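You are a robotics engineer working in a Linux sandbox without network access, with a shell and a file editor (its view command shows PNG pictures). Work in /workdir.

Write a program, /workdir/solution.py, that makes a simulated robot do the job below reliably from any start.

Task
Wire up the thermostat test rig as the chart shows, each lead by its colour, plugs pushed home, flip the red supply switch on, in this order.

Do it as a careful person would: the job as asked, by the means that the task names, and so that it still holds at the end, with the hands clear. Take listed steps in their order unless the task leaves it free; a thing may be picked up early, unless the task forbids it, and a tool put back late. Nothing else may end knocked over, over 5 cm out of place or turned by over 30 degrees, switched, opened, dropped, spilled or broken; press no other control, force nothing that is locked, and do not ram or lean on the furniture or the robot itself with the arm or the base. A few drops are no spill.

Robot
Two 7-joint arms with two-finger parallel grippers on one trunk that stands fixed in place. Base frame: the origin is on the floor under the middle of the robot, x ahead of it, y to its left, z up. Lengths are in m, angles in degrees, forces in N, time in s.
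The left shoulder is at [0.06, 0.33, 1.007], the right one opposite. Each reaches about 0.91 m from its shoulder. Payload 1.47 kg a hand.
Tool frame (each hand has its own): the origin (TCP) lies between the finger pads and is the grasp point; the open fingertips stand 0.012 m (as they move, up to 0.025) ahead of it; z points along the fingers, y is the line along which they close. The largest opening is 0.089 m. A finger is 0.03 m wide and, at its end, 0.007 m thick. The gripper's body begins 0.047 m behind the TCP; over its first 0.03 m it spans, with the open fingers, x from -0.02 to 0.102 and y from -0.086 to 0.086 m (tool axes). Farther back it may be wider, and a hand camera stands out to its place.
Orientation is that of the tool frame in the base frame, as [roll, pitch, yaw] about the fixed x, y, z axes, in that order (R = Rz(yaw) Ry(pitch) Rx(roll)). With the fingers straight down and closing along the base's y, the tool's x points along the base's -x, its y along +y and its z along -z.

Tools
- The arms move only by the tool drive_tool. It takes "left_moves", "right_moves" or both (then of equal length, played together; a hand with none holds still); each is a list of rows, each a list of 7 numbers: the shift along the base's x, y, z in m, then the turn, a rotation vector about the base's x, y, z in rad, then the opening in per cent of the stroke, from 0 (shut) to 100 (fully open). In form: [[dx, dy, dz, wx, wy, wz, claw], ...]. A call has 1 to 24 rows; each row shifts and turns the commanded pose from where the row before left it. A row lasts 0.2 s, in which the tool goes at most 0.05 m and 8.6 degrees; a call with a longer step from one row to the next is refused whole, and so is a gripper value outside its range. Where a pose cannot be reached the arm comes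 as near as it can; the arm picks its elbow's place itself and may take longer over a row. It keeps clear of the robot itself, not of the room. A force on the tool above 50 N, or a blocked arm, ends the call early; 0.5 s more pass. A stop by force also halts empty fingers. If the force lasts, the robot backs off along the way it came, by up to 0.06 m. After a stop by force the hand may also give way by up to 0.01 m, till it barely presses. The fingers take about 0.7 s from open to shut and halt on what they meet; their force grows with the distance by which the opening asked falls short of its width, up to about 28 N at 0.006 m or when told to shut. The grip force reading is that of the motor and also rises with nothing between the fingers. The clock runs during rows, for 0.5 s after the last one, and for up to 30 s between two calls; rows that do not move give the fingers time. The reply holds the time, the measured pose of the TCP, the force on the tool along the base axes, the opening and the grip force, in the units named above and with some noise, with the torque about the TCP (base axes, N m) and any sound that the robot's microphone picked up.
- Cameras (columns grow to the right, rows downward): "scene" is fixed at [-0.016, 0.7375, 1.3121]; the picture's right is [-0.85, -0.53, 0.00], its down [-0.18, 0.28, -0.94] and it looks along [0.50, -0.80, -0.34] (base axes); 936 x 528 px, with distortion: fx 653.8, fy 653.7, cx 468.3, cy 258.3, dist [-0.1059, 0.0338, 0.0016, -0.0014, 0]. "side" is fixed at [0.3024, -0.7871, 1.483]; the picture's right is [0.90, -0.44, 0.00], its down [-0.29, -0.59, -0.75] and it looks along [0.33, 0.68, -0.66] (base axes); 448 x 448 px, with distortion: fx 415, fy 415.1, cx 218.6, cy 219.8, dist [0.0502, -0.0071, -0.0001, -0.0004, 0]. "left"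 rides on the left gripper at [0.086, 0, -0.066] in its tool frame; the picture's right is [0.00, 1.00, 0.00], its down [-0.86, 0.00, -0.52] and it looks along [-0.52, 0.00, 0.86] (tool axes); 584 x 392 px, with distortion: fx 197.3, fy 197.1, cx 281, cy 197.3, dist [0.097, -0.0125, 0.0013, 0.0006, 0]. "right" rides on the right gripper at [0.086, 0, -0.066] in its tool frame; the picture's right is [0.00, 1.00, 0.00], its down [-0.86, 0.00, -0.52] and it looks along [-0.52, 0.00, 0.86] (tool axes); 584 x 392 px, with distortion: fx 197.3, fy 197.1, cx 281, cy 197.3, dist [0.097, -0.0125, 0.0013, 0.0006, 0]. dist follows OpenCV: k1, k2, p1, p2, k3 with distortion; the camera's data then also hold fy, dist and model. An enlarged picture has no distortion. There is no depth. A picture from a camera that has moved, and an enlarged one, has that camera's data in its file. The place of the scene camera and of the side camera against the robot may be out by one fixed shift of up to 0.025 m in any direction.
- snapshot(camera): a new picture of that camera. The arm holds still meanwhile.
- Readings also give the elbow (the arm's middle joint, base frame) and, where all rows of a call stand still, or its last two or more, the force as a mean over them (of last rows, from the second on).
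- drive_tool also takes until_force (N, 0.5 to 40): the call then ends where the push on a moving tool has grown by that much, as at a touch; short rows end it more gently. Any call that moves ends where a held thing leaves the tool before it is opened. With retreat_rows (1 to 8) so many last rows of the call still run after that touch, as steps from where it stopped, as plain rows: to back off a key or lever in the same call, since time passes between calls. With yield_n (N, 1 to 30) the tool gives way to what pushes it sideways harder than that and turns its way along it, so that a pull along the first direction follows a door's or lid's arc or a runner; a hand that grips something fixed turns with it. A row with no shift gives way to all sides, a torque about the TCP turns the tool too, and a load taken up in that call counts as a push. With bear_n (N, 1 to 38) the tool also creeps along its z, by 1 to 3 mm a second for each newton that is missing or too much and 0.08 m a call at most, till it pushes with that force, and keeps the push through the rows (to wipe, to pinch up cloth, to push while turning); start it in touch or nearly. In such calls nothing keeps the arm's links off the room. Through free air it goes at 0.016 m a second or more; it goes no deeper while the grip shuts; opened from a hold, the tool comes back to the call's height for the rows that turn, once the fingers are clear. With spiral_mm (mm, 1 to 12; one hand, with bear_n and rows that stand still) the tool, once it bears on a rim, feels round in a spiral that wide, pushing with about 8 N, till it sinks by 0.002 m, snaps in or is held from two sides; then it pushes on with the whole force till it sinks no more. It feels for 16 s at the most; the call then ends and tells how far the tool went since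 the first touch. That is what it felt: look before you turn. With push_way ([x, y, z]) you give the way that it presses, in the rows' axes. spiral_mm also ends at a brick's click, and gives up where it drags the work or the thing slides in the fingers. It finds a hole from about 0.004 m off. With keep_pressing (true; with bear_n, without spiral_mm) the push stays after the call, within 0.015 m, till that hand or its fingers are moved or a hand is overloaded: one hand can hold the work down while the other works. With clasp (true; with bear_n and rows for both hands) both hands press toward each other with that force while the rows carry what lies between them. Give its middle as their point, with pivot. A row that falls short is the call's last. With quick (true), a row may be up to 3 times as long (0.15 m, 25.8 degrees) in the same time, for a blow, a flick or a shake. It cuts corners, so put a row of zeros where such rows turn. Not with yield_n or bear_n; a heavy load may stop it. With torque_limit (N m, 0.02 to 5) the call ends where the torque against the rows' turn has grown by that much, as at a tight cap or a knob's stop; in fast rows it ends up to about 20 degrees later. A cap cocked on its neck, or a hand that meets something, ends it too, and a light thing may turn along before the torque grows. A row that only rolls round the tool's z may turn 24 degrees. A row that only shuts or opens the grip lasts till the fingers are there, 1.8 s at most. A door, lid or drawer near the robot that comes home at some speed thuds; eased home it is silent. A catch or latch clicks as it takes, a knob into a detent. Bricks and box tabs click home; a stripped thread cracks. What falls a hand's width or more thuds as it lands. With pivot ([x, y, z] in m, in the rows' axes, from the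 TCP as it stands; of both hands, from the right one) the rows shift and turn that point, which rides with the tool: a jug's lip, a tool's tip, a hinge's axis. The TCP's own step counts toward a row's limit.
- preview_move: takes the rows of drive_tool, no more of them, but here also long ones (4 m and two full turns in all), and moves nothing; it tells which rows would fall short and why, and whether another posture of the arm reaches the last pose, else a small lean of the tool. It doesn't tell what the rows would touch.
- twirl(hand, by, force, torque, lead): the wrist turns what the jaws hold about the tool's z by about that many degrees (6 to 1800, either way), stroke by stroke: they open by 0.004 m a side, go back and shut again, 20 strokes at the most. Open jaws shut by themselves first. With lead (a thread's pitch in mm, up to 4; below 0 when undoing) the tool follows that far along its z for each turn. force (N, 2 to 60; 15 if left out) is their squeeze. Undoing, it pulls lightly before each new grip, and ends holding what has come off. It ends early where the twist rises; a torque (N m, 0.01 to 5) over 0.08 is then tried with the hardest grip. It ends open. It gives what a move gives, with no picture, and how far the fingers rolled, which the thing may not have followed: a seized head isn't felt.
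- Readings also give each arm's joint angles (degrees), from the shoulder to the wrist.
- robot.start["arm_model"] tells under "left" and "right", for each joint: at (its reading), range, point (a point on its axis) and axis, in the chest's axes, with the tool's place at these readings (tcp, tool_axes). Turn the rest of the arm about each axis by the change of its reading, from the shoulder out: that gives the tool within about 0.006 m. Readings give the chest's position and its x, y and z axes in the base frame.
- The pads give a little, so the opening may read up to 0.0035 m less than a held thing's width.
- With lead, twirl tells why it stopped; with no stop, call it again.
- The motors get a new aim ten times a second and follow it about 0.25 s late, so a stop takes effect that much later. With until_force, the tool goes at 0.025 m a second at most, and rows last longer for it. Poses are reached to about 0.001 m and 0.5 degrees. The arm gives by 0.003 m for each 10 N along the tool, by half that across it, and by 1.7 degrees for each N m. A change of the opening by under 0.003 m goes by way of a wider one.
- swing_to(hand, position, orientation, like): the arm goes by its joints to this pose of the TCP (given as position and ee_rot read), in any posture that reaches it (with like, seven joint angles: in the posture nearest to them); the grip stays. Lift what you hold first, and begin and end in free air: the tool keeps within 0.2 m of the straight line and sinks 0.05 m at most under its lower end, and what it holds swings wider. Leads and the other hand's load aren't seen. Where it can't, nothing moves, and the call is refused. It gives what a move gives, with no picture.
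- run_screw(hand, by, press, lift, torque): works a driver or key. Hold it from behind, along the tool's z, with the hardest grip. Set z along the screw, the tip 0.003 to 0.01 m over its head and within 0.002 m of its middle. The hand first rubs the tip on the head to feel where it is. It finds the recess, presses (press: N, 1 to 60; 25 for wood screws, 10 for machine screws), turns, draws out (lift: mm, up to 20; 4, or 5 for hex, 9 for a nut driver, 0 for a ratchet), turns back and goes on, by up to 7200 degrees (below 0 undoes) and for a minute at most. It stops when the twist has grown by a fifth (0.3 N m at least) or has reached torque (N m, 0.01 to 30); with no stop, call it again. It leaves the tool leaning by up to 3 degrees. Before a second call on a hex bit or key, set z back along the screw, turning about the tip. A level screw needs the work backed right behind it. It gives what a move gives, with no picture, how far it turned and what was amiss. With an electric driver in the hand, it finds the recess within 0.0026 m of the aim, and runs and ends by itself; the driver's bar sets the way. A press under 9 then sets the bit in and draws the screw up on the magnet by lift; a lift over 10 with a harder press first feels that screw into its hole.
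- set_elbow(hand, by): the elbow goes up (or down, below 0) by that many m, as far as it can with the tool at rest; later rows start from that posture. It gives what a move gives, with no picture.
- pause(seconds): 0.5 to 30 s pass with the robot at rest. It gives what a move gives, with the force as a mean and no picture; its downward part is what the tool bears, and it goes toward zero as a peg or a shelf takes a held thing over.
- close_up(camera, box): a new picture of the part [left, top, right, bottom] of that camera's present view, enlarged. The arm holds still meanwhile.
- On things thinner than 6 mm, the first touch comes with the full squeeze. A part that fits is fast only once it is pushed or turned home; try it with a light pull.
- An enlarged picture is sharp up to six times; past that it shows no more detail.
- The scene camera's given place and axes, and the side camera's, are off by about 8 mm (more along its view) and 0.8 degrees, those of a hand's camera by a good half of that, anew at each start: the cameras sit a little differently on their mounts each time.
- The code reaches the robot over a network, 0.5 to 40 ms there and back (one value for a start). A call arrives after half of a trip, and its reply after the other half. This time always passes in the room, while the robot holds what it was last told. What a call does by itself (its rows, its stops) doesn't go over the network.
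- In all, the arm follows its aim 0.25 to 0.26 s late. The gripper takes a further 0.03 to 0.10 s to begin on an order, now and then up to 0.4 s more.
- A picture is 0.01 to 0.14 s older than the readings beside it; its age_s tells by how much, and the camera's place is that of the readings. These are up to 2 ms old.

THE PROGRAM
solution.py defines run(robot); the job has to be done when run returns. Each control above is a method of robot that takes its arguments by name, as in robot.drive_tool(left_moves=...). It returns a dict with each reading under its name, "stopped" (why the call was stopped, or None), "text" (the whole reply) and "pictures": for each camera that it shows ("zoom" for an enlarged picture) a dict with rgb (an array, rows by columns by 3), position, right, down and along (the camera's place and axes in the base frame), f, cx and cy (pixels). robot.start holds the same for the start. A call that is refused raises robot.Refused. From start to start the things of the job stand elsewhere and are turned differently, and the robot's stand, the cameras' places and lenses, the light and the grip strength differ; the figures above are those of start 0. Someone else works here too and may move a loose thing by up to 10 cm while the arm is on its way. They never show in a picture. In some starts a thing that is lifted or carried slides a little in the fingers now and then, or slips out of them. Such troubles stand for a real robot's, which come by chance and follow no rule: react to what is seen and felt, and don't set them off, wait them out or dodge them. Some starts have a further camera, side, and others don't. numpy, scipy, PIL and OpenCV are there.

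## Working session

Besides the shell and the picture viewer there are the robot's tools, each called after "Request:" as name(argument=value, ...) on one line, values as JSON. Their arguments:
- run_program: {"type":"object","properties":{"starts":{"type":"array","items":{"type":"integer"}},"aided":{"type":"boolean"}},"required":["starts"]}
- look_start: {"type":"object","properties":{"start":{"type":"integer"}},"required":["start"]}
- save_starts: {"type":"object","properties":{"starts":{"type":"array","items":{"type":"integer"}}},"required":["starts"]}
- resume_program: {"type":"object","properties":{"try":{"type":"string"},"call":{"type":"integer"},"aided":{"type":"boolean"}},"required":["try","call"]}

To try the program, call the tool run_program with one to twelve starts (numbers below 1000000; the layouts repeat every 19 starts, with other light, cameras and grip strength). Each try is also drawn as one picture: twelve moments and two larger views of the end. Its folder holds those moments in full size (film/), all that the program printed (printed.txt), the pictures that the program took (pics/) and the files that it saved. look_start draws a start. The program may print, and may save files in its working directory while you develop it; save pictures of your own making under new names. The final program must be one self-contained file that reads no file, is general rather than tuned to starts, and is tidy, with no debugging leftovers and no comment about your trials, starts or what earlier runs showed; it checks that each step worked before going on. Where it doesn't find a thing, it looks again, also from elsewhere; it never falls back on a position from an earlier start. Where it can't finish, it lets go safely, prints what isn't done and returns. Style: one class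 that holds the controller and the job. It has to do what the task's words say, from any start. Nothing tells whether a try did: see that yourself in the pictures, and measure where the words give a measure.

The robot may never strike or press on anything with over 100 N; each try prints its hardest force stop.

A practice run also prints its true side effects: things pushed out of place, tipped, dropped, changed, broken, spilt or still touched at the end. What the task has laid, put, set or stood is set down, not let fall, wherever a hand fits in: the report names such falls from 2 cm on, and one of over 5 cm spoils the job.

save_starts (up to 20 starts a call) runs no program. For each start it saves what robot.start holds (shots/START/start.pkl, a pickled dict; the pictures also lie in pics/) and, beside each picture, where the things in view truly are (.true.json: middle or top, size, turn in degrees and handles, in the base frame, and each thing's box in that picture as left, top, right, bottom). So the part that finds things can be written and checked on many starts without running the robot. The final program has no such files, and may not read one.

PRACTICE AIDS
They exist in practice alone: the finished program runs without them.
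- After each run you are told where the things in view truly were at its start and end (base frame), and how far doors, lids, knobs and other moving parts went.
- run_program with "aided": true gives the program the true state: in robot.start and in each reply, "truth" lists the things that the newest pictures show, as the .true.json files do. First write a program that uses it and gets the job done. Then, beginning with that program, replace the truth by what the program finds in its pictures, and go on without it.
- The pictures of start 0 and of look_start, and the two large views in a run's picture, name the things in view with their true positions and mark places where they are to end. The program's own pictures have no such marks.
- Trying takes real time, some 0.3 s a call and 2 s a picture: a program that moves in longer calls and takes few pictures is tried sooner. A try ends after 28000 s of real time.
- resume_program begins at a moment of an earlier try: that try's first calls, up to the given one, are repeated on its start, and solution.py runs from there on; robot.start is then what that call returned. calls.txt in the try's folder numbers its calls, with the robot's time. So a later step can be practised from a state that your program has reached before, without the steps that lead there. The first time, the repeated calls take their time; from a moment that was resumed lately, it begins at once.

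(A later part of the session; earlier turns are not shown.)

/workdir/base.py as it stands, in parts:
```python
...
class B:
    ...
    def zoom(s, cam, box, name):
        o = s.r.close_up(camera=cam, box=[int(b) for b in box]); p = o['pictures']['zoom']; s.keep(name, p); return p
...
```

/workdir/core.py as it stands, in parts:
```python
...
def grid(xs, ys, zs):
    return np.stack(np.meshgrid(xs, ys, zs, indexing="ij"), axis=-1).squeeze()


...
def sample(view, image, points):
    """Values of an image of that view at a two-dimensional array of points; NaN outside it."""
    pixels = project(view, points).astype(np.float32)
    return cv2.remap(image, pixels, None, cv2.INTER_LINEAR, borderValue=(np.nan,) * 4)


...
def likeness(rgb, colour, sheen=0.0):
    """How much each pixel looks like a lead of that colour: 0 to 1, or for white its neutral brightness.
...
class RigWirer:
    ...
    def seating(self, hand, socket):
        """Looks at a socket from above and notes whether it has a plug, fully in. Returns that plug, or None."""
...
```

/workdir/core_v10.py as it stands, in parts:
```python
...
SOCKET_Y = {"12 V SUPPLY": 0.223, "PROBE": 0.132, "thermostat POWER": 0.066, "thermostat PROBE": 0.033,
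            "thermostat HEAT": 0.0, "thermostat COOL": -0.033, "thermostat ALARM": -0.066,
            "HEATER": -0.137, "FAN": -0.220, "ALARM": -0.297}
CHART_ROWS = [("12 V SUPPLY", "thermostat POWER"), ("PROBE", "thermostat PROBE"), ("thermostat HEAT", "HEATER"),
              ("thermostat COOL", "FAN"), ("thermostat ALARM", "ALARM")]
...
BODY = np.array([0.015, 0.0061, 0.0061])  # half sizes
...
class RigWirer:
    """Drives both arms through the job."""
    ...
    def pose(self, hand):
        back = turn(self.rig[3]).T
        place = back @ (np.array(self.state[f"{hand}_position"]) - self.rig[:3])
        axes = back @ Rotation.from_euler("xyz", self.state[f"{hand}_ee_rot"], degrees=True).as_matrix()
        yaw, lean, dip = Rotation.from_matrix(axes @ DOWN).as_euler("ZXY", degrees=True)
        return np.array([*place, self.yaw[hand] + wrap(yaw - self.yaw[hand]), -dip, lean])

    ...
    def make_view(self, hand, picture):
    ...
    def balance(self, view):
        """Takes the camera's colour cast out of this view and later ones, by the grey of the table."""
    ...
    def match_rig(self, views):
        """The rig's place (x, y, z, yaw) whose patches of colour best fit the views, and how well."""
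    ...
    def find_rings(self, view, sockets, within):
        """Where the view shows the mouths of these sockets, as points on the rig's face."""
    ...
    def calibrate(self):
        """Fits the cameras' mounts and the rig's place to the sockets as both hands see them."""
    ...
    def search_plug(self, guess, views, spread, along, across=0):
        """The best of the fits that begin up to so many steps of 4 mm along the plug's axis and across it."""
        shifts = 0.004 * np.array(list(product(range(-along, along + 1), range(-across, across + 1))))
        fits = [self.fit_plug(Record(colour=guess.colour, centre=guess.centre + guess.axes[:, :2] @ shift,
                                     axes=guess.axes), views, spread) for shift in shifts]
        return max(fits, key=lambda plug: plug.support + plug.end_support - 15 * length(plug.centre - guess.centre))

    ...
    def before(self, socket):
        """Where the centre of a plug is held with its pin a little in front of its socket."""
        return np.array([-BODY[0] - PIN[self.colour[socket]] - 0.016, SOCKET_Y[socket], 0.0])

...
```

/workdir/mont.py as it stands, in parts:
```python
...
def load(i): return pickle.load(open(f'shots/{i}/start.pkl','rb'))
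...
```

View /workdir/view/b.png

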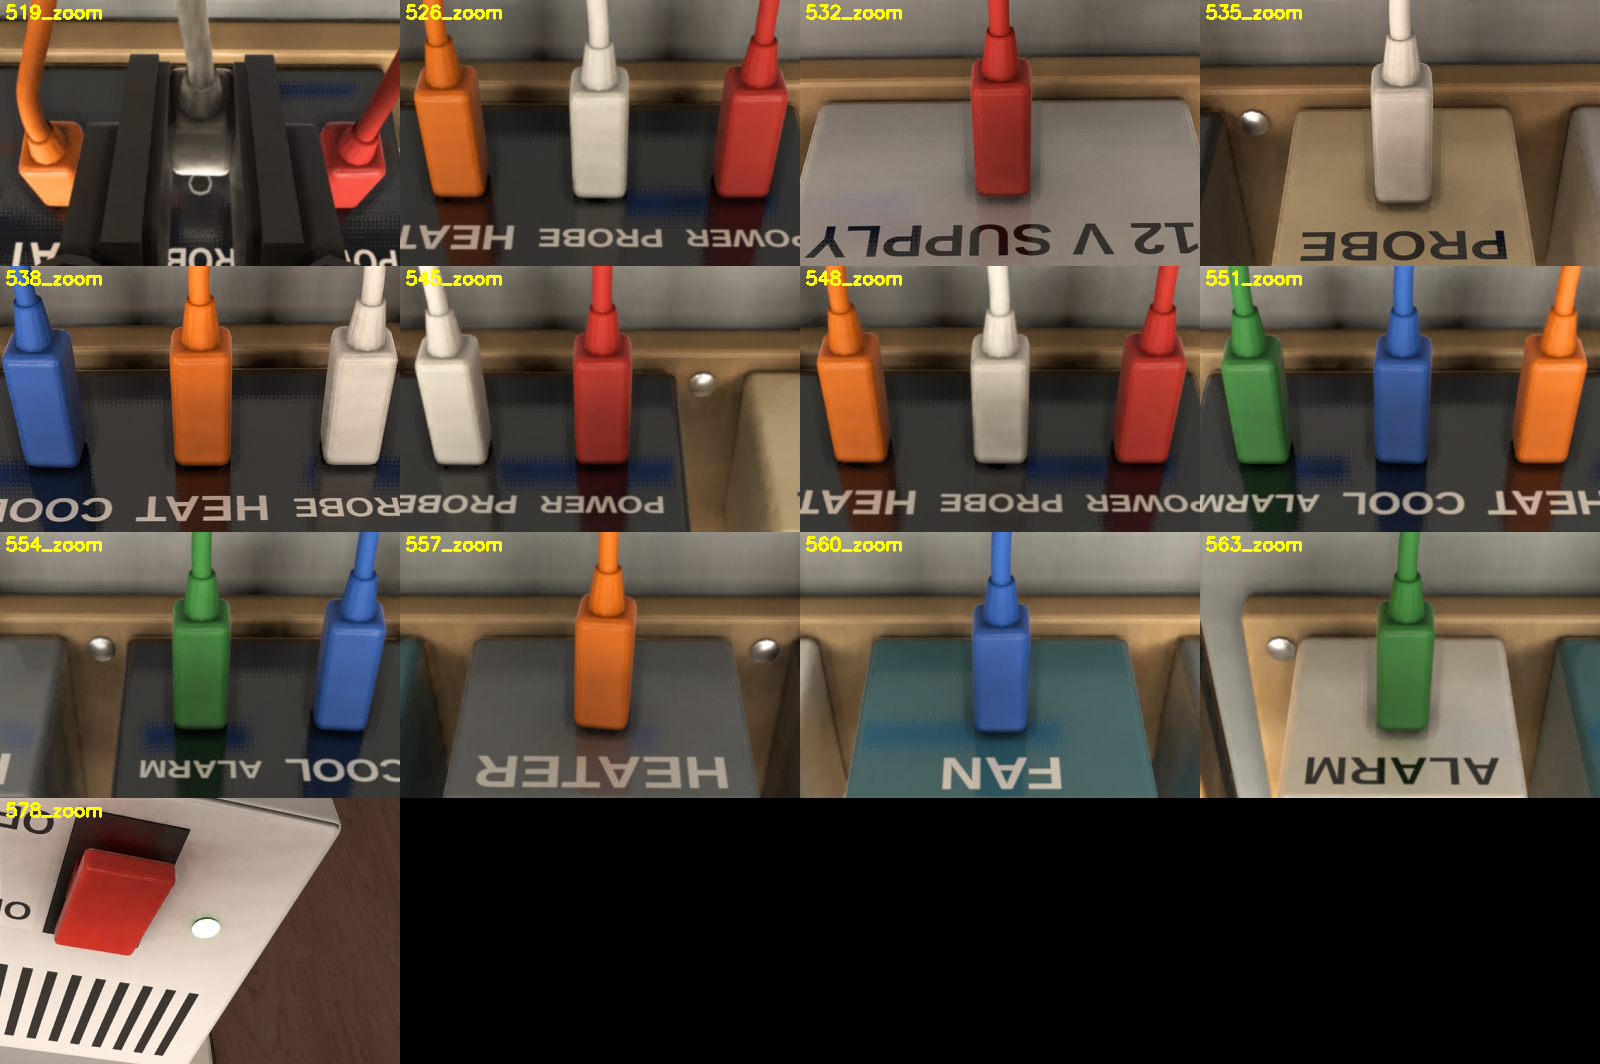

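View /workdir/view/a.png

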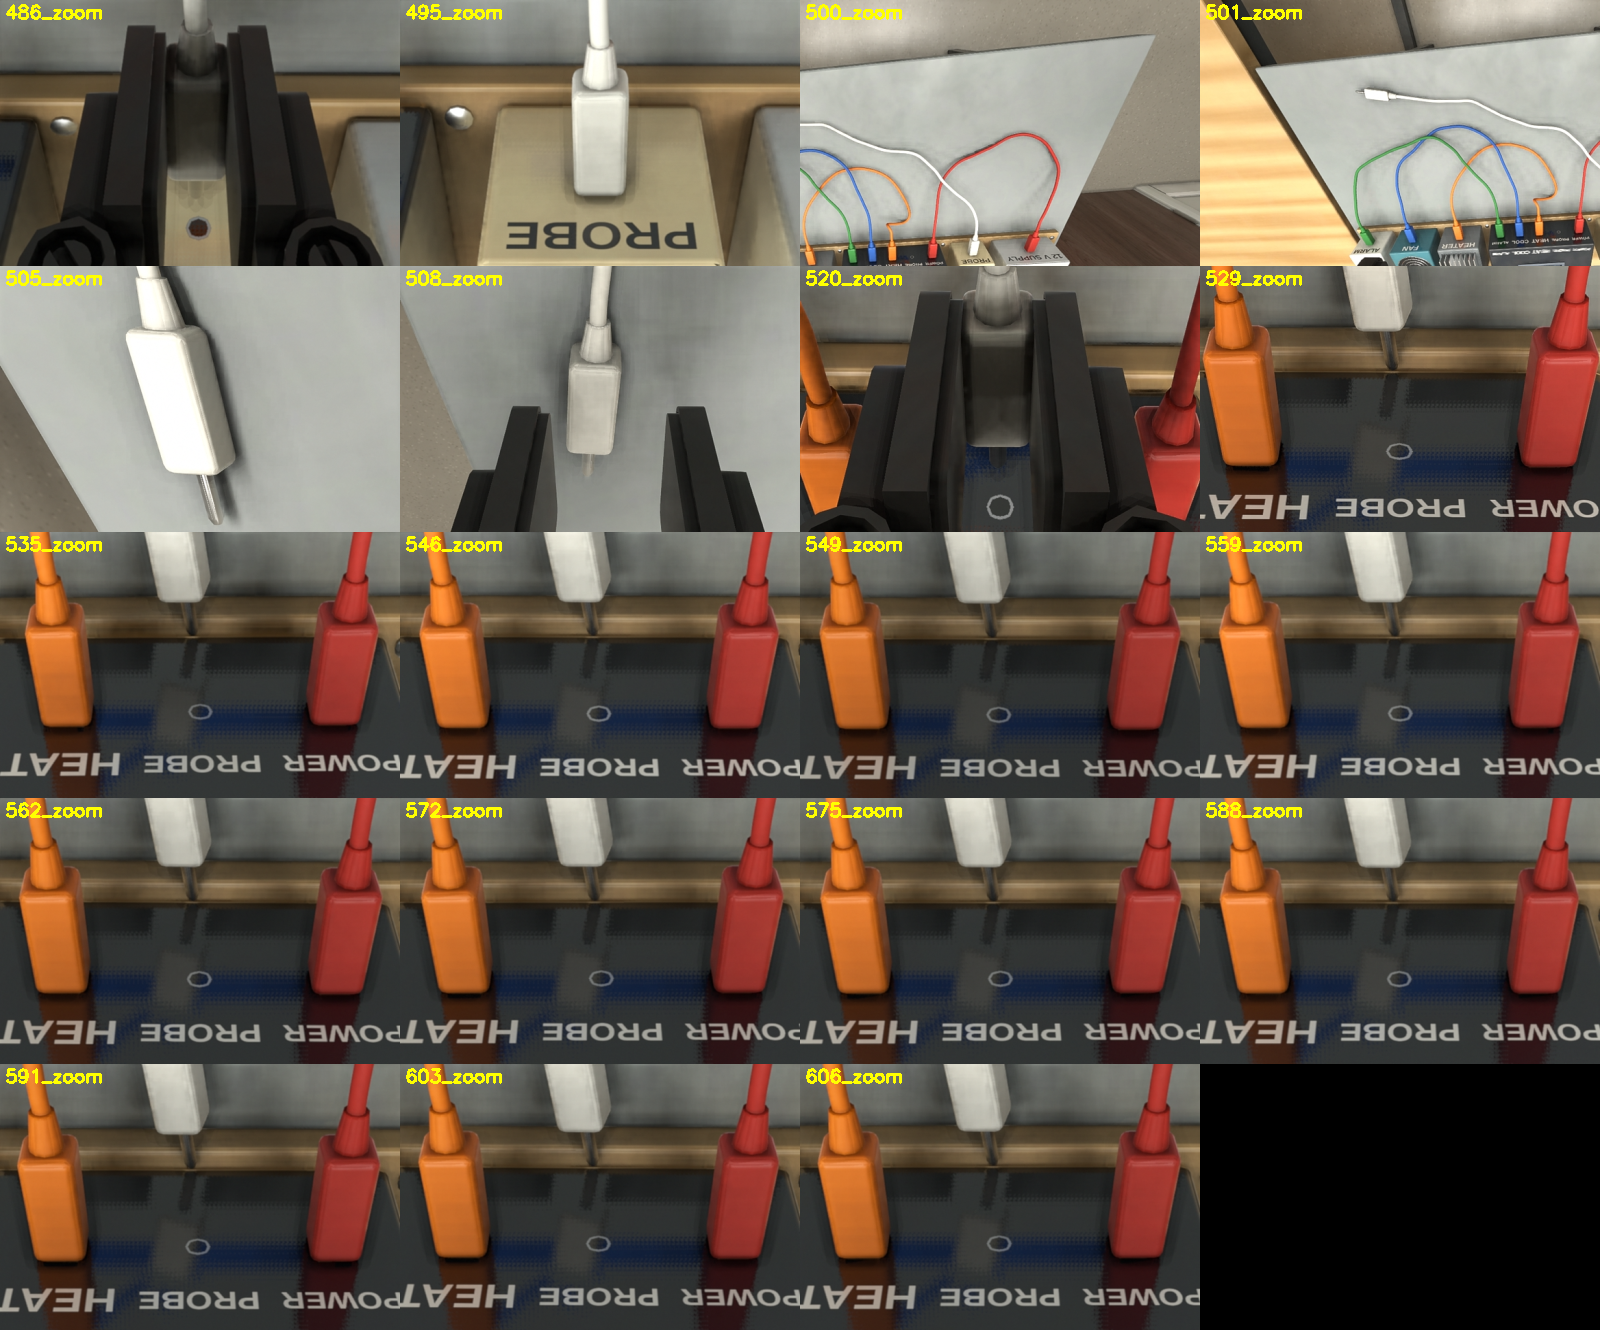

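```bash
cd /workdir; cat devtail.py | head -95; cat > peek.py <<'E'
def run(robot):
    print(robot.start["text"][:1200])
    robot.close_up(camera="right", box=[200, 110, 370, 224])
    robot.snapshot(camera="scene")
E
cp peek.py solution.py
```

```text
import pickle as _pk, sys as _sys, traceback as _tb, time as _tm
def _mm(v): return np.round(np.asarray(v) * 1e3, 1)
class Dev(RigWirer):
    n = 0
    calls = 0
    def look(self, hand, at=None, span=None):
        v = super().look(hand, at, span); Dev.n += 1
        tag = f"v{Dev.n:03d}_{_sys._getframe(1).f_code.co_name.strip('<>').replace('listcomp', 'survey')}"
        d = dict(vars(v)); d['rgb'] = np.clip(np.round(v.rgb * self.tint[hand]), 0, 255).astype(np.uint8)
        d.update(tint=self.tint[hand], pose=self.pose(hand), filled=set(self.filled), at=at)
        _pk.dump(d, open(tag + '.pkl', 'wb')); v.tag = tag
        return v
    def search_plug(self, guess, views, *a, **k):
        p = super().search_plug(guess, views, *a, **k)
        who = _sys._getframe(1).f_code.co_name
        print(f"     {views[-1].tag} {p.colour} at {_mm(p.centre)} shift {_mm(guess.axes.T @ (p.centre - guess.centre))} turn "
              f"{Rotation.from_matrix(guess.axes.T @ p.axes).as_rotvec(degrees=True).round(1)} rise {p.rise:.1f} sup {p.support:.2f} {p.end_support:.2f}")
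        for v in views:
            _pk.dump(dict(guess={x: getattr(guess, x) for x in ('colour', 'centre', 'axes')}, fit={x: getattr(p, x) for x in ('colour', 'centre', 'axes')},
                          views=[v.tag for v in views]), open(v.tag + '.fit', 'wb'))
        return p
    def call(self, control, **a):
        r = super().call(control, **a)
        if control not in ("snapshot", "close_up", "pause"):
            extra = [l for l in r['text'].split('\n') if l and not l.startswith(('time', 'left_', 'right_', 'chest', 'left joints', 'right joints'))]
            text = ' | '.join(extra).replace('; the commanded pose is now the measured one', '').replace('the force on the tool changed by as much as was asked', 'FORCE')
            if extra and not (control == 'swing_to' and len(text) < 0): print('      >>', r.get('time'), _sys._getframe(2).f_code.co_name, text[:260])
        return r
    def calibrate(self):
        super().calibrate(); print('    rig', self.rig.round(4), [(h, _mm(m[:3]), np.degrees(m[3:]).round(2)) for h, m in self.mount.items()], 'pics', Dev.n)
        _pk.dump((self.rig, self.mount, self.tint), open('cal.pk', 'wb'))
    def onto_cable(self, hand, colour, grasp):
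        g = super().onto_cable(hand, colour, grasp); print('    cable shift', _mm((g - grasp)[:2])); return g
    def survey(self, hand, attempt):
        leads = super().survey(hand, attempt)
        print(f"  survey v{Dev.n - 1:03d} t={self.state['time']} try {attempt}: " + '; '.join(f"{c[0]} L{0 if l.line is None else 2 * len(l.line)} " + ' '.join(f"({p.centre[0]*1e3:.0f},{p.centre[1]*1e3:.0f},{p.heading:.0f})" for p in l.plugs if p) for c, l in leads.items()))
        return leads
    def free_end(self, leads, socket):
        return super().free_end(leads, socket)
    def work_on(self, e):
        print('    end for', e.socket, 'snare', round(e.snare, 3), e.uppermost, 'plug', e.plug and (_mm(e.plug.centre[:2]), round(e.plug.score, 2), round(e.plug.support, 2))); super().work_on(e)
    def grips(self, plug):
        g = super().grips(plug)
        if _sys._getframe(1).f_code.co_name == 'work_on': print('    grips', len(g), 'least hindrance', min([round(x.hindrance, 2) for x in g], default=None))
        return g
    def plan(self, plug, grips, centre, onward):
        p = super().plan(plug, grips, centre, onward)
        print('    plan to', _mm(centre), p and (p[0], {k: round(float(v), 3) for k, v in vars(p[1]).items() if k != 'pose'}, 'yaw', round(p[1].pose[3]))); return p
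    def draws(self, end, stride):
        d = super().draws(end, stride); print('    draws', len(d), round(stride, 2), [(_mm(x.spot), round(x.heading), _mm(x.goal), round(x.turn), round(x.cost, 1)) for x in d[:2]]); return d
    def close_on(self, hand, grasp):
        r = super().close_on(hand, grasp); print('    closed', r, 'width', self.width(hand), 'off', _mm((self.pose(hand) - grasp)[:3]), (self.pose(hand) - grasp)[3:].round(1), 'F', self.state[hand + '_ft_force'], 'grip', self.state[hand + '_grip_force']); return r
    def find_rings(self, view, sockets, within):
        r = super().find_rings(view, sockets, within)
        if len(sockets) == 1: print('    mouth', [_mm(v - [0, SOCKET_Y[k], 0]) for k, v in r.items()])
        return r
    def push(self, hand, distance, force):
        a = self.pose(hand); r = super().push(hand, distance, force)
        print('    push', r, 'went', _mm((self.pose(hand) - a)[:3]), 'F', self.state[hand + '_ft_force'], 'w', self.width(hand), 'j', np.round(self.state[hand + '_joint angles'])); return r
    def lower(self, hand, gap=0.019):
        print('    lower from', _mm(self.pose(hand)[:3]), 'w', self.width(hand), 'F', self.state[hand + '_ft_force']); super().lower(hand, gap)
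    def shed(self, hand, origin):
        super().shed(hand, origin); print('    shed', self.pose(hand)[3:].round()); self.released(hand)
    def released(self, hand):
        pose = self.pose(hand)
        if pose[2] < 0.04: self.move(hand, raised(pose, 0.04 - pose[2]))
        self.look(hand)


def run(robot):
    np.set_printoptions(suppress=True, linewidth=200, legacy='1.25')
    d = Dev(robot)
    try:
        if 'RESUME' in globals():
            pics = {h: d.call('snapshot', camera=h)['pictures'][h] for h in HANDS}
            d.call('pause', seconds=0.5); robot.start.update(d.state); robot.start['pictures'] = pics
            d.rig, d.mount = np.array(RESUME['rig']), {h: np.array(RESUME[h]) for h in HANDS}
            d.colour = {s: c for row, c in zip(CHART_ROWS, ["red", "white", "orange", "blue", "green"]) for s in row}
            d.filled, d.home = set(RESUME['filled']), set(RESUME['filled'])
            d.seat = {s: ('left' if SOCKET_Y[s] + d.rig[1] > 0 else 'right', -0.015) for s in d.home}
            d.find_rig = d.calibrate = d.read_chart = lambda: None
            exec(RESUME.get('code', ''), {**globals(), 'd': d})
        d.run()
    except Exception:
        print(_tb.format_exc())
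    print(' ' * 2500)
    print('RESULT home', len(d.home), 'switch', d.switched_on, 'tries', list(d.tries[s] for s in ORDER), 'pics', Dev.n)
```

Request:
resume_program(try="035_start303", call=474)

```text
start 303: the program ran to its end; ended at 652 s after 2 calls; force stops 0; side effects: rig white b is still touched; picture: runs/036_start303/film.png
truly, at the start (base frame, m): red lead middle [0.522, -0.07, 0.743]; red plug middle [0.526, 0.15, 0.747], turned 90.0 degrees; red plug middle [0.516, -0.29, 0.746], turned 32.0 degrees; white lead middle [0.401, -0.003, 0.743]; white plug middle [0.406, 0.219, 0.746], turned 102.0 degrees; white plug middle [0.396, -0.226, 0.746], turned 94.0 degrees; orange lead middle [0.516, 0.027, 0.743]; orange plug middle [0.542, 0.246, 0.746], turned 119.0 degrees; orange plug middle [0.489, -0.191, 0.746], turned 74.0 degrees; blue lead middle [0.585, 0.02, 0.743]; blue plug middle [0.593, 0.24, 0.746], turned 113.0 degrees; blue plug middle [0.576, -0.2, 0.746], turned 112.0 degrees; green lead middle [0.451, -0.031, 0.743]; green plug middle [0.452, 0.189, 0.746], turned 109.0 degrees; green plug middle [0.449, -0.252, 0.746], turned 98.0 degrees; red supply switch middle [0.659, 0.228, 0.825], turned to -12.0 degrees (shut -12.0, open 12.0)
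truly, at the end (base frame, m): red lead middle [0.511, 0.166, 0.761]; red plug middle [0.615, 0.228, 0.786], turned 64.0 degrees; red plug middle [0.615, 0.071, 0.786], turned -81.0 degrees; white lead middle [0.495, 0.095, 0.763]; white plug middle [0.617, 0.137, 0.786], turned -145.0 degrees; white plug middle [0.604, 0.04, 0.788], turned -5.0 degrees; orange lead middle [0.536, -0.038, 0.759]; orange plug middle [0.615, 0.005, 0.786], turned 21.0 degrees; orange plug middle [0.615, -0.132, 0.785], turned -90.0 degrees; blue lead middle [0.508, -0.121, 0.761]; blue plug middle [0.615, -0.028, 0.786], turned -158.0 degrees; blue plug middle [0.615, -0.215, 0.785], turned -1.0 degrees; green lead middle [0.513, -0.177, 0.766]; green plug middle [0.615, -0.061, 0.786], turned 71.0 degrees; green plug middle [0.615, -0.292, 0.786], turned 176.0 degrees; red supply switch middle [0.659, 0.228, 0.825], turned to -12.0 degrees (shut -12.0, open 12.0)
truly, parts that move: red supply switch turns from -12 (shut) to 12 (open) degrees: -12 at the start, -12 to -12 on the way, -12 at the end
time: 651.7
left_position: [0.4098, 0.4534, 0.9862]
left_ee_rot: [179.9, 0.0, -109.9]
left_ft_force: [0.4, 0.1, 0.3]
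left_wrist_torque: [0.0, 0.01, 0.0]
left_grip_width: 0.0887
left_grip_force: 0.0
left_joint angles: [-7.5, -20.1, -10.6, 133.6, -4.1, 66.3, -125.8]
left_elbow: [0.0048, 0.3305, 1.3015]
right_position: [0.5978, 0.0397, 0.8087]
right_ee_rot: [-179.8, 7.2, -180.0]
right_ft_force: [-2.5, -0.1, -0.7]
right_wrist_torque: [0.01, 0.04, 0.01]
right_grip_width: 0.0122
right_grip_force: 28.0
right_joint angles: [29.6, 41.7, 7.9, 85.7, -12.9, 47.8, -136.4]
right_elbow: [0.2585, -0.2063, 1.1898]
right joints allow a turn about the tool's z of: [350.0, -50.0]
chest position: [-0.0002, 0.0001, 1.0069]
chest axes: [[1.0, 0.0, 0.0], [0.0, 1.0, 0.0], [0.0, 0.0, 1.0]]
stopped in row 16 (right hand): the force on the tool changed by as much as was asked; the commanded pose now lies on the row's line, as far along as the tool got
```

```bash
cd /workdir; ls runs/036_start303/pics; cat runs/035_start303/pics/520_zoom.json; python3 - <<'E'
import cv2,glob,numpy as np
a=cv2.imread('/workdir/runs/035_start303/pics/520_zoom.png')
b=cv2.imread(glob.glob('/workdir/runs/036_start303/pics/*zoom.png')[-1])
g=lambda im: (255*(cv2.resize(im,(800,537))/255.)**0.6).astype(np.uint8)
cv2.imwrite('/workdir/view/a.png',np.hstack([g(a),g(b)]))
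E
```

```text
525_zoom.json
525_zoom.png
526_scene.json
526_scene.png
{"position": [0.4893, 0.0368, 0.8648], "right": [-0.0059, 1.0, -0.0066], "down": [0.8026, 0.0087, 0.5965], "along": [0.5966, -0.0017, -0.8026], "f": 895.6, "cx": 287.8, "cy": -47.3, "age_s": 0.039}
```

View /workdir/view/a.png

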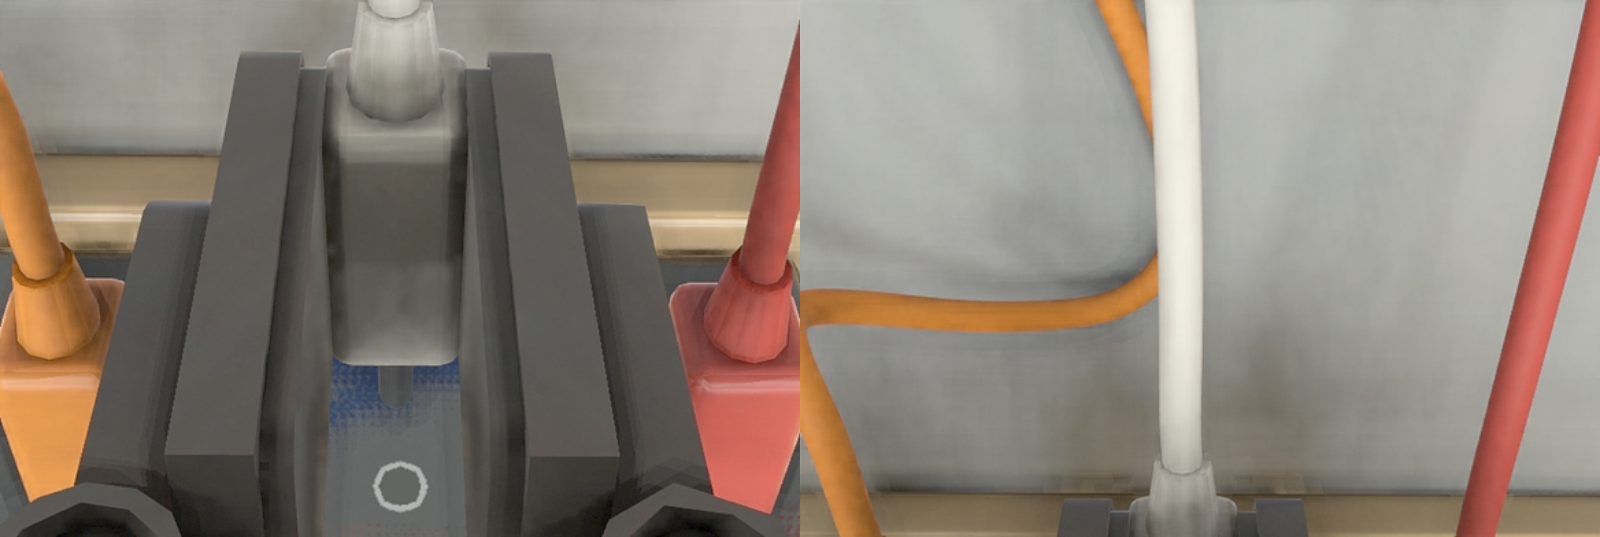

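Request:
save_starts(starts=[303,304])

```text
shots/303: start.pkl, pics/000_scene.true.json, pics/000_right.true.json, pics/000_left.true.json, pics/000_side.true.json
shots/304: start.pkl, pics/000_scene.true.json, pics/000_right.true.json, pics/000_left.true.json, pics/000_side.true.json
```

```bash
cd /workdir; cp core.py solution.py; ls runs/035_start303/pics | grep png | head -24 | tr '\n' ' '; ls runs | tail -40 | tr '\n' ' '; ls runs/034_start214 | grep -E 'check_hold|seating' | head
```

```text
000_left.png 000_right.png 000_scene.png 000_side.png 004_left.png 005_right.png 012_zoom.png 017_zoom.png 021_zoom.png 026_zoom.png 031_zoom.png 035_zoom.png 043_zoom.png 048_zoom.png 052_zoom.png 057_zoom.png 062_zoom.png 066_zoom.png 071_zoom.png 077_zoom.png 078_zoom.png 083_zoom.png 087_zoom.png 103_zoom.png 030_start55 030_start69 030_start94 031_start111 031_start123 031_start152 031_start154 031_start157 031_start176 031_start195 031_start204 031_start74 031_start88 032_start176 033_start176 034_start205 034_start207 034_start209 034_start211 034_start212 034_start214 034_start216 034_start218 034_start223 034_start233 034_start242 034_start252 035_start300 035_start301 035_start302 035_start303 035_start304 035_start305 035_start306 035_start307 035_start308 035_start309 035_start310 035_start311 036_start303 v020_check_hold.fit
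v020_check_hold.pkl
v021_seating.fit
v021_seating.pkl
v034_check_hold.fit
v034_check_hold.pkl
v035_seating.fit
v035_seating.pkl
v040_check_hold.fit
v040_check_hold.pkl
```

```bash
cd /workdir; cat > replay.py <<'E'
import pickle, json, glob, os, cv2, numpy as np, importlib
from types import SimpleNamespace as NS
from scipy.spatial.transform import Rotation
def build(core, run, start):
    s = pickle.load(open(f'shots/{start}/start.pkl', 'rb'))
    d = core.RigWirer(NS(start=s))
    def view(name, hand):
        p = json.load(open(f'runs/{run}/pics/{name}.json')); p['rgb'] = cv2.imread(f'runs/{run}/pics/{name}.png')[:, :, ::-1]
        f = s['pictures'][hand]; T0 = Rotation.from_euler('xyz', s[hand + '_ee_rot'], degrees=True).as_matrix()
        ax = lambda q: np.column_stack([q[k] for k in ('right', 'down', 'along')])
        T = Rotation.from_matrix(ax(p) @ np.linalg.inv(T0.T @ ax(f)))
        d.state[hand + '_ee_rot'] = T.as_euler('xyz', degrees=True)
        d.state[hand + '_position'] = np.array(p['position']) - T.as_matrix() @ T0.T @ (np.array(f['position']) - s[hand + '_position'])
        return d.make_view(hand, p)
    names = sorted((os.path.basename(f)[:-4] for f in glob.glob(f'runs/{run}/pics/*.png')), key=lambda n: int(n.split('_')[0]))
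    names = [n for n in names if not n.startswith('000')]
    d.rig = d.match_rig([view(names[0], 'left'), view(names[1], 'right')])[0]
    d.socket_views = lambda hand: (d.balance(view(n, hand)) for n in (names[2:8] if hand == 'left' else names[8:14]))
    d.calibrate()
    return d, view
E
cat > t31.py <<'E'
import core_v10 as core, numpy as np
from core_v10 import *
from replay import build
np.set_printoptions(suppress=True, precision=4)
d, view = build(core, '035_start303', 303); print(d.rig, d.mount)
v = view('520_zoom', 'right'); pose = d.pose('right'); print('ready', pose)
d.colour = {s: c for row, c in zip(CHART_ROWS, ["red", "white", "orange", "blue", "green"]) for s in row}
S = 'thermostat PROBE'
g = Record(colour='white', centre=d.before(S), axes=np.eye(3))
p = d.search_plug(g, [v], [0.002, 0.001, 0.0015, 4, 4, 0.7], 1)
print('hold', (p.centre - g.centre) * 1e3, Rotation.from_matrix(p.axes).as_rotvec(degrees=True), p.support, p.end_support)
print('mouth', d.find_rings(v, [S], 0.003))
for n, h in [('529', 'right'), ('535', 'left'), ('546', 'left'), ('549', 'left'), ('562', 'left'), ('575', 'left')]:
    v = view(n + '_zoom', h)
    g = Record(colour='white', centre=np.array([-BODY[0], SOCKET_Y[S], 0.0]), axes=np.eye(3))
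    p = d.search_plug(g, [v], [0.004, 0.001, 0.0002, 10, 0.5, 2], 2)
    print(n, p.centre * 1e3, p.support, p.end_support, d.find_rings(v, [S], 0.003))
E
python3 t31.py
```

```text
[0.6301 0.0043 0.7859 0.3884] {'left': array([-0.0032, -0.0008, -0.0005,  0.0066,  0.0075, -0.0015]), 'right': array([-0.0014,  0.0049,  0.0128, -0.0116, -0.0003, -0.0039])}
ready [-0.0493  0.0336  0.0217 -0.1096  5.4496 -0.296 ]
hold [-1.328  -0.4648  1.1718] [ 0.9365  0.3761 -0.1659] 0.9452054794520548 1.0
mouth {}
529 [-3.019  32.7381  0.0414] 0.3424657534246575 0.8823529411764706 {'thermostat PROBE': array([0.    , 0.033 , 0.0011])}
535 [-3.486  34.6759  0.1574] 0.547945205479452 0.8823529411764706 {'thermostat PROBE': array([ 0.    ,  0.0331, -0.0001])}
546 [-3.6759 34.4989  0.2054] 0.5342465753424658 0.9411764705882353 {'thermostat PROBE': array([ 0.    ,  0.033 , -0.0002])}
549 [-3.6356 34.7363  0.1416] 0.5342465753424658 0.8823529411764706 {'thermostat PROBE': array([ 0.    ,  0.0329, -0.0003])}
562 [-12.4584  35.1137   0.0102] 0.4657534246575342 0.8823529411764706 {'thermostat PROBE': array([ 0.    ,  0.0329, -0.0002])}
575 [-3.4885 34.8757  0.1707] 0.547945205479452 0.8235294117647058 {'thermostat PROBE': array([ 0.    ,  0.0331, -0.    ])}
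```

```bash
cd /workdir; cat > t32.py <<'E'
import core, numpy as np, pickle, glob, sys
from core import *
from multiprocessing import Pool
from types import SimpleNamespace as NS
def one(f):
    d = RigWirer(NS(start={}))
    fit = pickle.load(open(f, 'rb')); v = NS(**pickle.load(open(f[:-4] + '.pkl', 'rb'))); v.rgb = v.rgb.astype(np.float32) / v.tint
    g = NS(**fit['guess']); S = min(SOCKET_Y, key=lambda s: abs(SOCKET_Y[s] - g.centre[1]))
    p = d.search_plug(g, [v], [0.004, 0.001, 0.0002, 10, 0.5, 2], 2)
    im = likeness(v.rgb, g.colour)
    top = p.centre + grid(np.linspace(-0.012, 0.012, 9), [-0.003, 0, 0.003], [0.005]) @ p.axes.T
    t = np.median(np.nan_to_num(sample(v, im, top)))
    if g.colour == 'white': t = t / np.percentile(im, 98)
    return f, g.colour, S, p.centre[0] * 1e3, (p.centre[1] - g.centre[1]) * 1e3, p.support, p.end_support, t, bool(d.find_rings(v, [S], 0.003))
if __name__ == '__main__':
    fs = sorted(glob.glob('runs/0[23]*/*seating.fit'))
    with Pool(8) as P: R = P.map(one, fs)
    pickle.dump(R, open('seat_stats.pkl', 'wb')); print(len(R))
    for c in ('white', 'ink'):
        A = np.array([r[3:8] for r in R if (r[1] == 'white') == (c == 'white')]); print(c, len(A)); print(np.percentile(A, [0, 0.5, 2, 50, 98, 99.5, 100], axis=0).round(2))
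    for r in R:
        if r[5] < 0.7 or r[3] > -13.3 or r[3] < -17.5 or r[8] or r[7] < 0.55: print(r[0][5:-12], r[1], r[2], np.round(r[3:8], 2), r[8])
E
nproc; time python3 t32.py 2>&1 | tail -70; grep -h "push False" runs/0[23]*/printed.txt | cut -c1-90 | wc -l; grep -h "push True" runs/0[23]*/printed.txt | wc -l
```

```text
2
1892
white 402
[[-19.24  -0.61   0.3    0.71   0.33]
 [-18.03  -0.35   0.93   0.94   0.66]
 [-17.93  -0.25   1.     1.     0.7 ]
 [-14.83   0.08   1.     1.     0.81]
 [-14.18   0.44   1.     1.     0.94]
 [-13.91   0.48   1.     1.     0.96]
 [ -2.67   0.5    1.     1.     0.97]]
ink 1490
[[-19.09  -1.76   0.     0.     0.  ]
 [-16.74  -0.92   0.02   0.08   0.  ]
 [-15.92  -0.4    0.96   0.88   0.8 ]
 [-14.59   0.1    1.     1.     0.97]
 [-13.73   1.24   1.     1.     1.  ]
 [-13.48   1.85   1.     1.     1.  ]
 [-13.27   2.8    1.     1.     1.  ]]
022_start66/v097 white PROBE [-17.15   0.35   0.3    0.71   0.48] True
022_start71/v063 white PROBE [-18.03  -0.23   1.     1.     0.93] False
022_start71/v064 white PROBE [-18.03  -0.09   1.     1.     0.82] False
022_start71/v065 white PROBE [-1.757e+01 -1.000e-02  1.000e+00  1.000e+00  9.200e-01] False
022_start71/v066 white PROBE [-17.62  -0.04   1.     1.     0.92] False
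022_start71/v067 white PROBE [-17.66  -0.08   1.     1.     0.9 ] False
022_start71/v068 white PROBE [-17.85   0.07   1.     1.     0.93] False
022_start71/v070 white PROBE [-17.75  -0.06   1.     1.     0.92] False
022_start71/v071 white PROBE [-17.8   -0.03   1.     1.     0.92] False
022_start71/v072 white PROBE [-17.86   0.     1.     1.     0.92] False
022_start71/v073 white PROBE [-18.03  -0.1    1.     1.     0.92] False
022_start71/v074 white PROBE [-17.8   -0.21   1.     1.     0.91] False
022_start71/v076 white PROBE [-1.779e+01  1.000e-02  1.000e+00  1.000e+00  9.200e-01] False
022_start71/v106 white PROBE [-17.91  -0.25   1.     1.     0.93] False
022_start71/v107 white PROBE [-17.93   0.27   1.     1.     0.92] False
022_start71/v108 white PROBE [-17.97  -0.03   1.     1.     0.93] False
022_start71/v110 white PROBE [-18.01  -0.02   1.     1.     0.94] False
022_start71/v111 white PROBE [-17.62   0.3    1.     1.     0.93] False
022_start71/v112 white PROBE [-17.97   0.18   1.     1.     0.91] False
022_start71/v113 white PROBE [-17.64   0.29   1.     1.     0.94] False
022_start71/v114 white PROBE [-17.9    0.22   1.     1.     0.92] False
022_start71/v116 white PROBE [-17.6    0.06   1.     1.     0.91] False
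022_start71/v117 white PROBE [-17.69   0.02   0.99   0.94   0.92] False
022_start71/v118 white PROBE [-17.73   0.21   1.     1.     0.93] False
022_start71/v119 white PROBE [-17.69   0.22   1.     1.     0.92] False
022_start71/v120 white PROBE [-17.66   0.11   1.     1.     0.93] False
022_start71/v121 white PROBE [-1.752e+01 -1.000e-02  1.000e+00  1.000e+00  9.200e-01] False
022_start78/v062 red 12 V SUPPLY [-15.   0.   0.   0.   0.] True
023_start71/v006 red 12 V SUPPLY [-15.   0.   0.   0.   0.] True
023_start71/v007 red thermostat POWER [-15.   0.   0.   0.   0.] True
025_start81/v082 white thermostat PROBE [-19.24   0.06   1.     1.     0.94] True
025_start81/v083 white thermostat PROBE [-19.2   -0.05   1.     1.     0.94] True
025_start95/v110 blue FAN [-19.09   1.26   1.     1.     0.85] True
027_start147/v113 orange HEATER [-18.89   2.25   1.     1.     0.99] False
029_start97/v003 blue FAN [-15.     0.     0.     0.     0.03] True
029_start97/v004 orange HEATER [-15.94  -0.     0.04   0.18   0.  ] True
029_start97/v005 red thermostat POWER [-15.   0.   0.   0.   0.] True
029_start97/v006 white thermostat PROBE [-2.67  0.02  0.32  0.88  0.33] True
030_start138/v120 orange HEATER [-16.82  -0.02   0.08   0.35   0.  ] True
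031_start88/v079 red thermostat POWER [-13.27   0.1    1.     1.     1.  ] False
032_start176/v003 red 12 V SUPPLY [-16.75   0.     0.08   0.35   0.  ] True
032_start176/v004 green ALARM [-15.   0.   0.   0.   0.] True
032_start176/v005 blue FAN [-15.   0.   0.   0.   0.] True
032_start176/v006 orange HEATER [-16.95   0.     0.04   0.18   0.  ] True
032_start176/v007 red thermostat POWER [-15.   0.   0.   0.   0.] True
034_start233/v120 blue thermostat COOL [-13.28   0.31   1.     1.     0.8 ] False
034_start242/v117 orange HEATER [-17.71   2.55   1.     1.     1.  ] False
62
741
real	1m36.990s
user	3m6.140s
sys	0m5.186s
```

```bash
cd /workdir; grep -B3 -A4 "push False" runs/02[5-9]*/printed.txt runs/03*/printed.txt | grep -v '>>' | sed 's/runs\///; s/\/printed.txt//; s/ j \[.*//' | cut -c1-150 | head -70
```

```text
025_start116-[ 850.5 s] pressing the plug in thermostat HEAT home
025_start116-    closed True width 0.0122 off [-1.  -0.4 -0.2] [-0.3 -0.3 -0.1] F [-0.4, -2.5, 0.7] grip 28.1
025_start116:    push False went [ 1.  -0.4  0.2] F [-2.5, -0.4, 1.3] w 0.0122
025_start116-     v103_seating orange at [-15.    0.8   0. ] shift [0.  0.8 0. ] turn [ 2.4  0.  -1.3] rise -0.1 sup 0.99 1.00
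025_start116-     v104_seating red at [-14.2  66.4  -0. ] shift [ 0.8  0.4 -0. ] turn [0.3 0.  0. ] rise -0.0 sup 1.00 1.00
025_start116-     v105_seating white at [-14.9  33.3   0. ] shift [0.1 0.3 0. ] turn [-3.   0.  -0.9] rise 0.0 sup 1.00 1.00
025_start116-  survey v104 t=875.1 try 3: r L432 ; o L414 ; g L450 ; b L450 ; w L438 
--
025_start128-[1102.5 s] pressing the plug in thermostat PROBE home
025_start128-    closed True width 0.0124 off [-1.2 -0.4 -0.2] [ 0.  -0.2  0.3] F [-2.4, 1.1, 0.8] grip 27.9
025_start128:    push False went [ 1.1  0.6 -0.5] F [-2.8, 1.8, -0.3] w 0.0124
025_start128-     v130_seating white at [-14.7  32.4   0. ] shift [ 0.3 -0.6  0. ] turn [-2.1  0.   0.6] rise -0.0 sup 1.00 1.00
025_start128-  survey v129 t=1117.7 try 11: r L438 ; o L408 ; g L450 ; b L432 (-154,12,85); w L444 
025_start128-    end for FAN snare 0.0 [] plug (array([-154.4,   11.9]), 1.36, 1.0)
025_start128-    grips 14 least hindrance 0.0
--
025_start81-     v066_check_hold white at [-45.2 131.4  -0.3] shift [ 0.5 -0.  -0.1] turn [-0.9  0.8  0. ] rise -0.8 sup 0.99 1.00
025_start81-    mouth []
025_start81:    push False went [ 5.1 -0.2  0.9] F [0.7, 1.2, 2.4] w 0.0124
025_start81-     v067_check_hold white at [-44.6 131.4  -0.6] shift [ 0.2 -0.3 -0.2] turn [ 0.8  0.6 -0.1] rise -0.4 sup 1.00 1.00
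025_start81-    mouth [array([ 0. , -0.1, -0. ])]
025_start81-    push True went [17.1  0.3 -0.1] F [-1.6, 1.1, 1.5] w 0.0124
--
025_start81-     v081_check_hold white at [-45.4  33.4   0. ] shift [-0.3  0.1  0.2] turn [ 0.1 -4.2 -0.3] rise 4.0 sup 0.93 1.00
025_start81-    mouth [array([ 0. , -0. ,  0.5])]
025_start81:    push False went [12.1 -0.3 -1.8] F [0.4, 0.6, -2.5] w 0.012
025_start81:    push False went [1.6 0.1 0.2] F [0.1, 0.1, -3.5] w 0.012
025_start81-     v082_seating white at [-19.2  33.1   0. ] shift [-4.2  0.1  0. ] turn [-0.1  0.   0. ] rise -0.0 sup 1.00 1.00
025_start81-     v083_seating white at [-19.2  32.9   0. ] shift [-4.2 -0.1  0. ] turn [-0.2  0.   0. ] rise -0.0 sup 1.00 1.00
025_start81-[ 704.8 s] pressing the plug in thermostat PROBE home
025_start81-    closed True width 0.0124 off [-1.9  0.2 -0.7] [-0.   0.   0.2] F [0.3, -1.1, -0.4] grip 28.0
--
025_start95-[ 848.6 s] pressing the plug in FAN home
025_start95-    closed True width 0.0124 off [-1.2 -0.7 -0.3] [-0.  -0.2  0.3] F [0.2, 0.6, 0.1] grip 27.5
025_start95:    push False went [ 4.4 -0.2  0.5] F [-2.5, 2.0, 1.1] w 0.0124
025_start95-[ 859.4 s] the plug in FAN does not go home
025_start95-[ 862.1 s] taking the plug over what is in its way
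025_start95-     v111_check_hold blue at [ -38.7 -220.3    0.2] shift [1.1 0.  0.4] turn [ 1.9 -0.2  0. ] rise 0.3 sup 0.96 1.00
--
025_start97-     v048_check_hold orange at [ -40.1 -136.1    0.8] shift [-0.5  0.8  1. ] turn [-2.  -0.4  0.1] rise 0.5 sup 0.85 0.94
025_start97-    mouth [array([0. , 0.2, 0. ])]
025_start97:    push False went [ 9.4 -1.  -1.4] F [-1.9, 0.2, 0.2] w 0.0126
025_start97-    push True went [ 3.  -0.1  0.2] F [-2.9, -1.2, 1.1] w 0.0126
025_start97-     v049_seating orange at [ -15.9 -135.7   -0. ] shift [-0.9  1.3 -0. ] turn [-0.6  0.1 -2.7] rise -0.1 sup 0.99 1.00
025_start97-[ 406.0 s] the orange plug is home in HEATER
--
027_start104-     v091_check_hold white at [-45.2  33.7   0.1] shift [-0.8  0.4 -0. ] turn [-0.  -2.1  0.2] rise 2.2 sup 1.00 1.00
027_start104-    mouth [array([0. , 0. , 0.2])]
027_start104:    push False went [14.7 -0.1 -1.2] F [2.9, 0.5, -3.3] w 0.0127
027_start104-    push True went [ 2.8 -0.   0.5] F [-3.6, -1.3, 0.1] w 0.0127
027_start104-     v092_seating white at [-15.1  33.2   0. ] shift [-0.1  0.2  0. ] turn [0.1 0.  0. ] rise -0.0 sup 1.00 1.00
027_start104-[ 763.9 s] the white plug is home in thermostat PROBE
--
027_start104-[ 800.1 s] pressing the plug in HEATER home
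027_start104-    closed True width 0.0126 off [ 0.2 -0.5 -0.4] [-0.1 -0.1 -0.1] F [-0.9, -1.6, 0.7] grip 27.9
027_start104:    push False went [ 1.2 -0.3  0.1] F [-0.2, -0.5, 0.4] w 0.0126
027_start104-     v101_seating orange at [ -14.8 -136.2   -0. ] shift [ 0.2  0.8 -0. ] turn [-0.6  0.1 -1.9] rise -0.1 sup 1.00 1.00
027_start104-     v102_seating blue at [ -15.2 -219.9   -0. ] shift [-0.2  0.1 -0. ] turn [-0.6  0.   0.1] rise -0.0 sup 1.00 1.00
027_start104-     v103_seating green at [ -15.9 -296.9   -0. ] shift [-0.9  0.1 -0. ] turn [ 0.   0.1 -0.1] rise -0.1 sup 1.00 1.00
027_start104-     v104_seating red at [-14.5 223.1  -0. ] shift [ 0.5  0.1 -0. ] turn [-0.1  0.1 -0. ] rise -0.1 sup 1.00 1.00
--
027_start128-     v087_check_hold red at [-42.9  65.8  -1.2] shift [-2.4  0.2 -1.1] turn [-0.7  1.2  0.1] rise -0.8 sup 0.94 1.00
027_start128-    mouth [array([ 0. , -0.1,  0.3])]
027_start128:    push False went [3.8 0.2 0.4] F [0.5, 0.3, 0.3] w 0.0122
027_start128-     v088_check_hold red at [-40.9  66.3   0.4] shift [-1.2 -0.  -0.2] turn [ 0.5 -0.4  0. ] rise 0.8 sup 0.99 1.00
027_start128-    mouth [array([0. , 0.2, 0.2])]
027_start128:    push False went [ 5.3 -0.1  0.4] F [2.0, 0.6, -1.8] w 0.0122
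027_start128-     v089_check_hold red at [-40.1  65.9   0.7] shift [-0.6  0.2  0.7] turn [ 0.3 -0.7 -0. ] rise 1.0 sup 0.96 1.00
027_start128-    mouth [array([0. , 0.1, 0.3])]
027_start128-    push True went [7.  0.1 0.2] F [-1.4, -0.7, -4.8] w 0.0122
```

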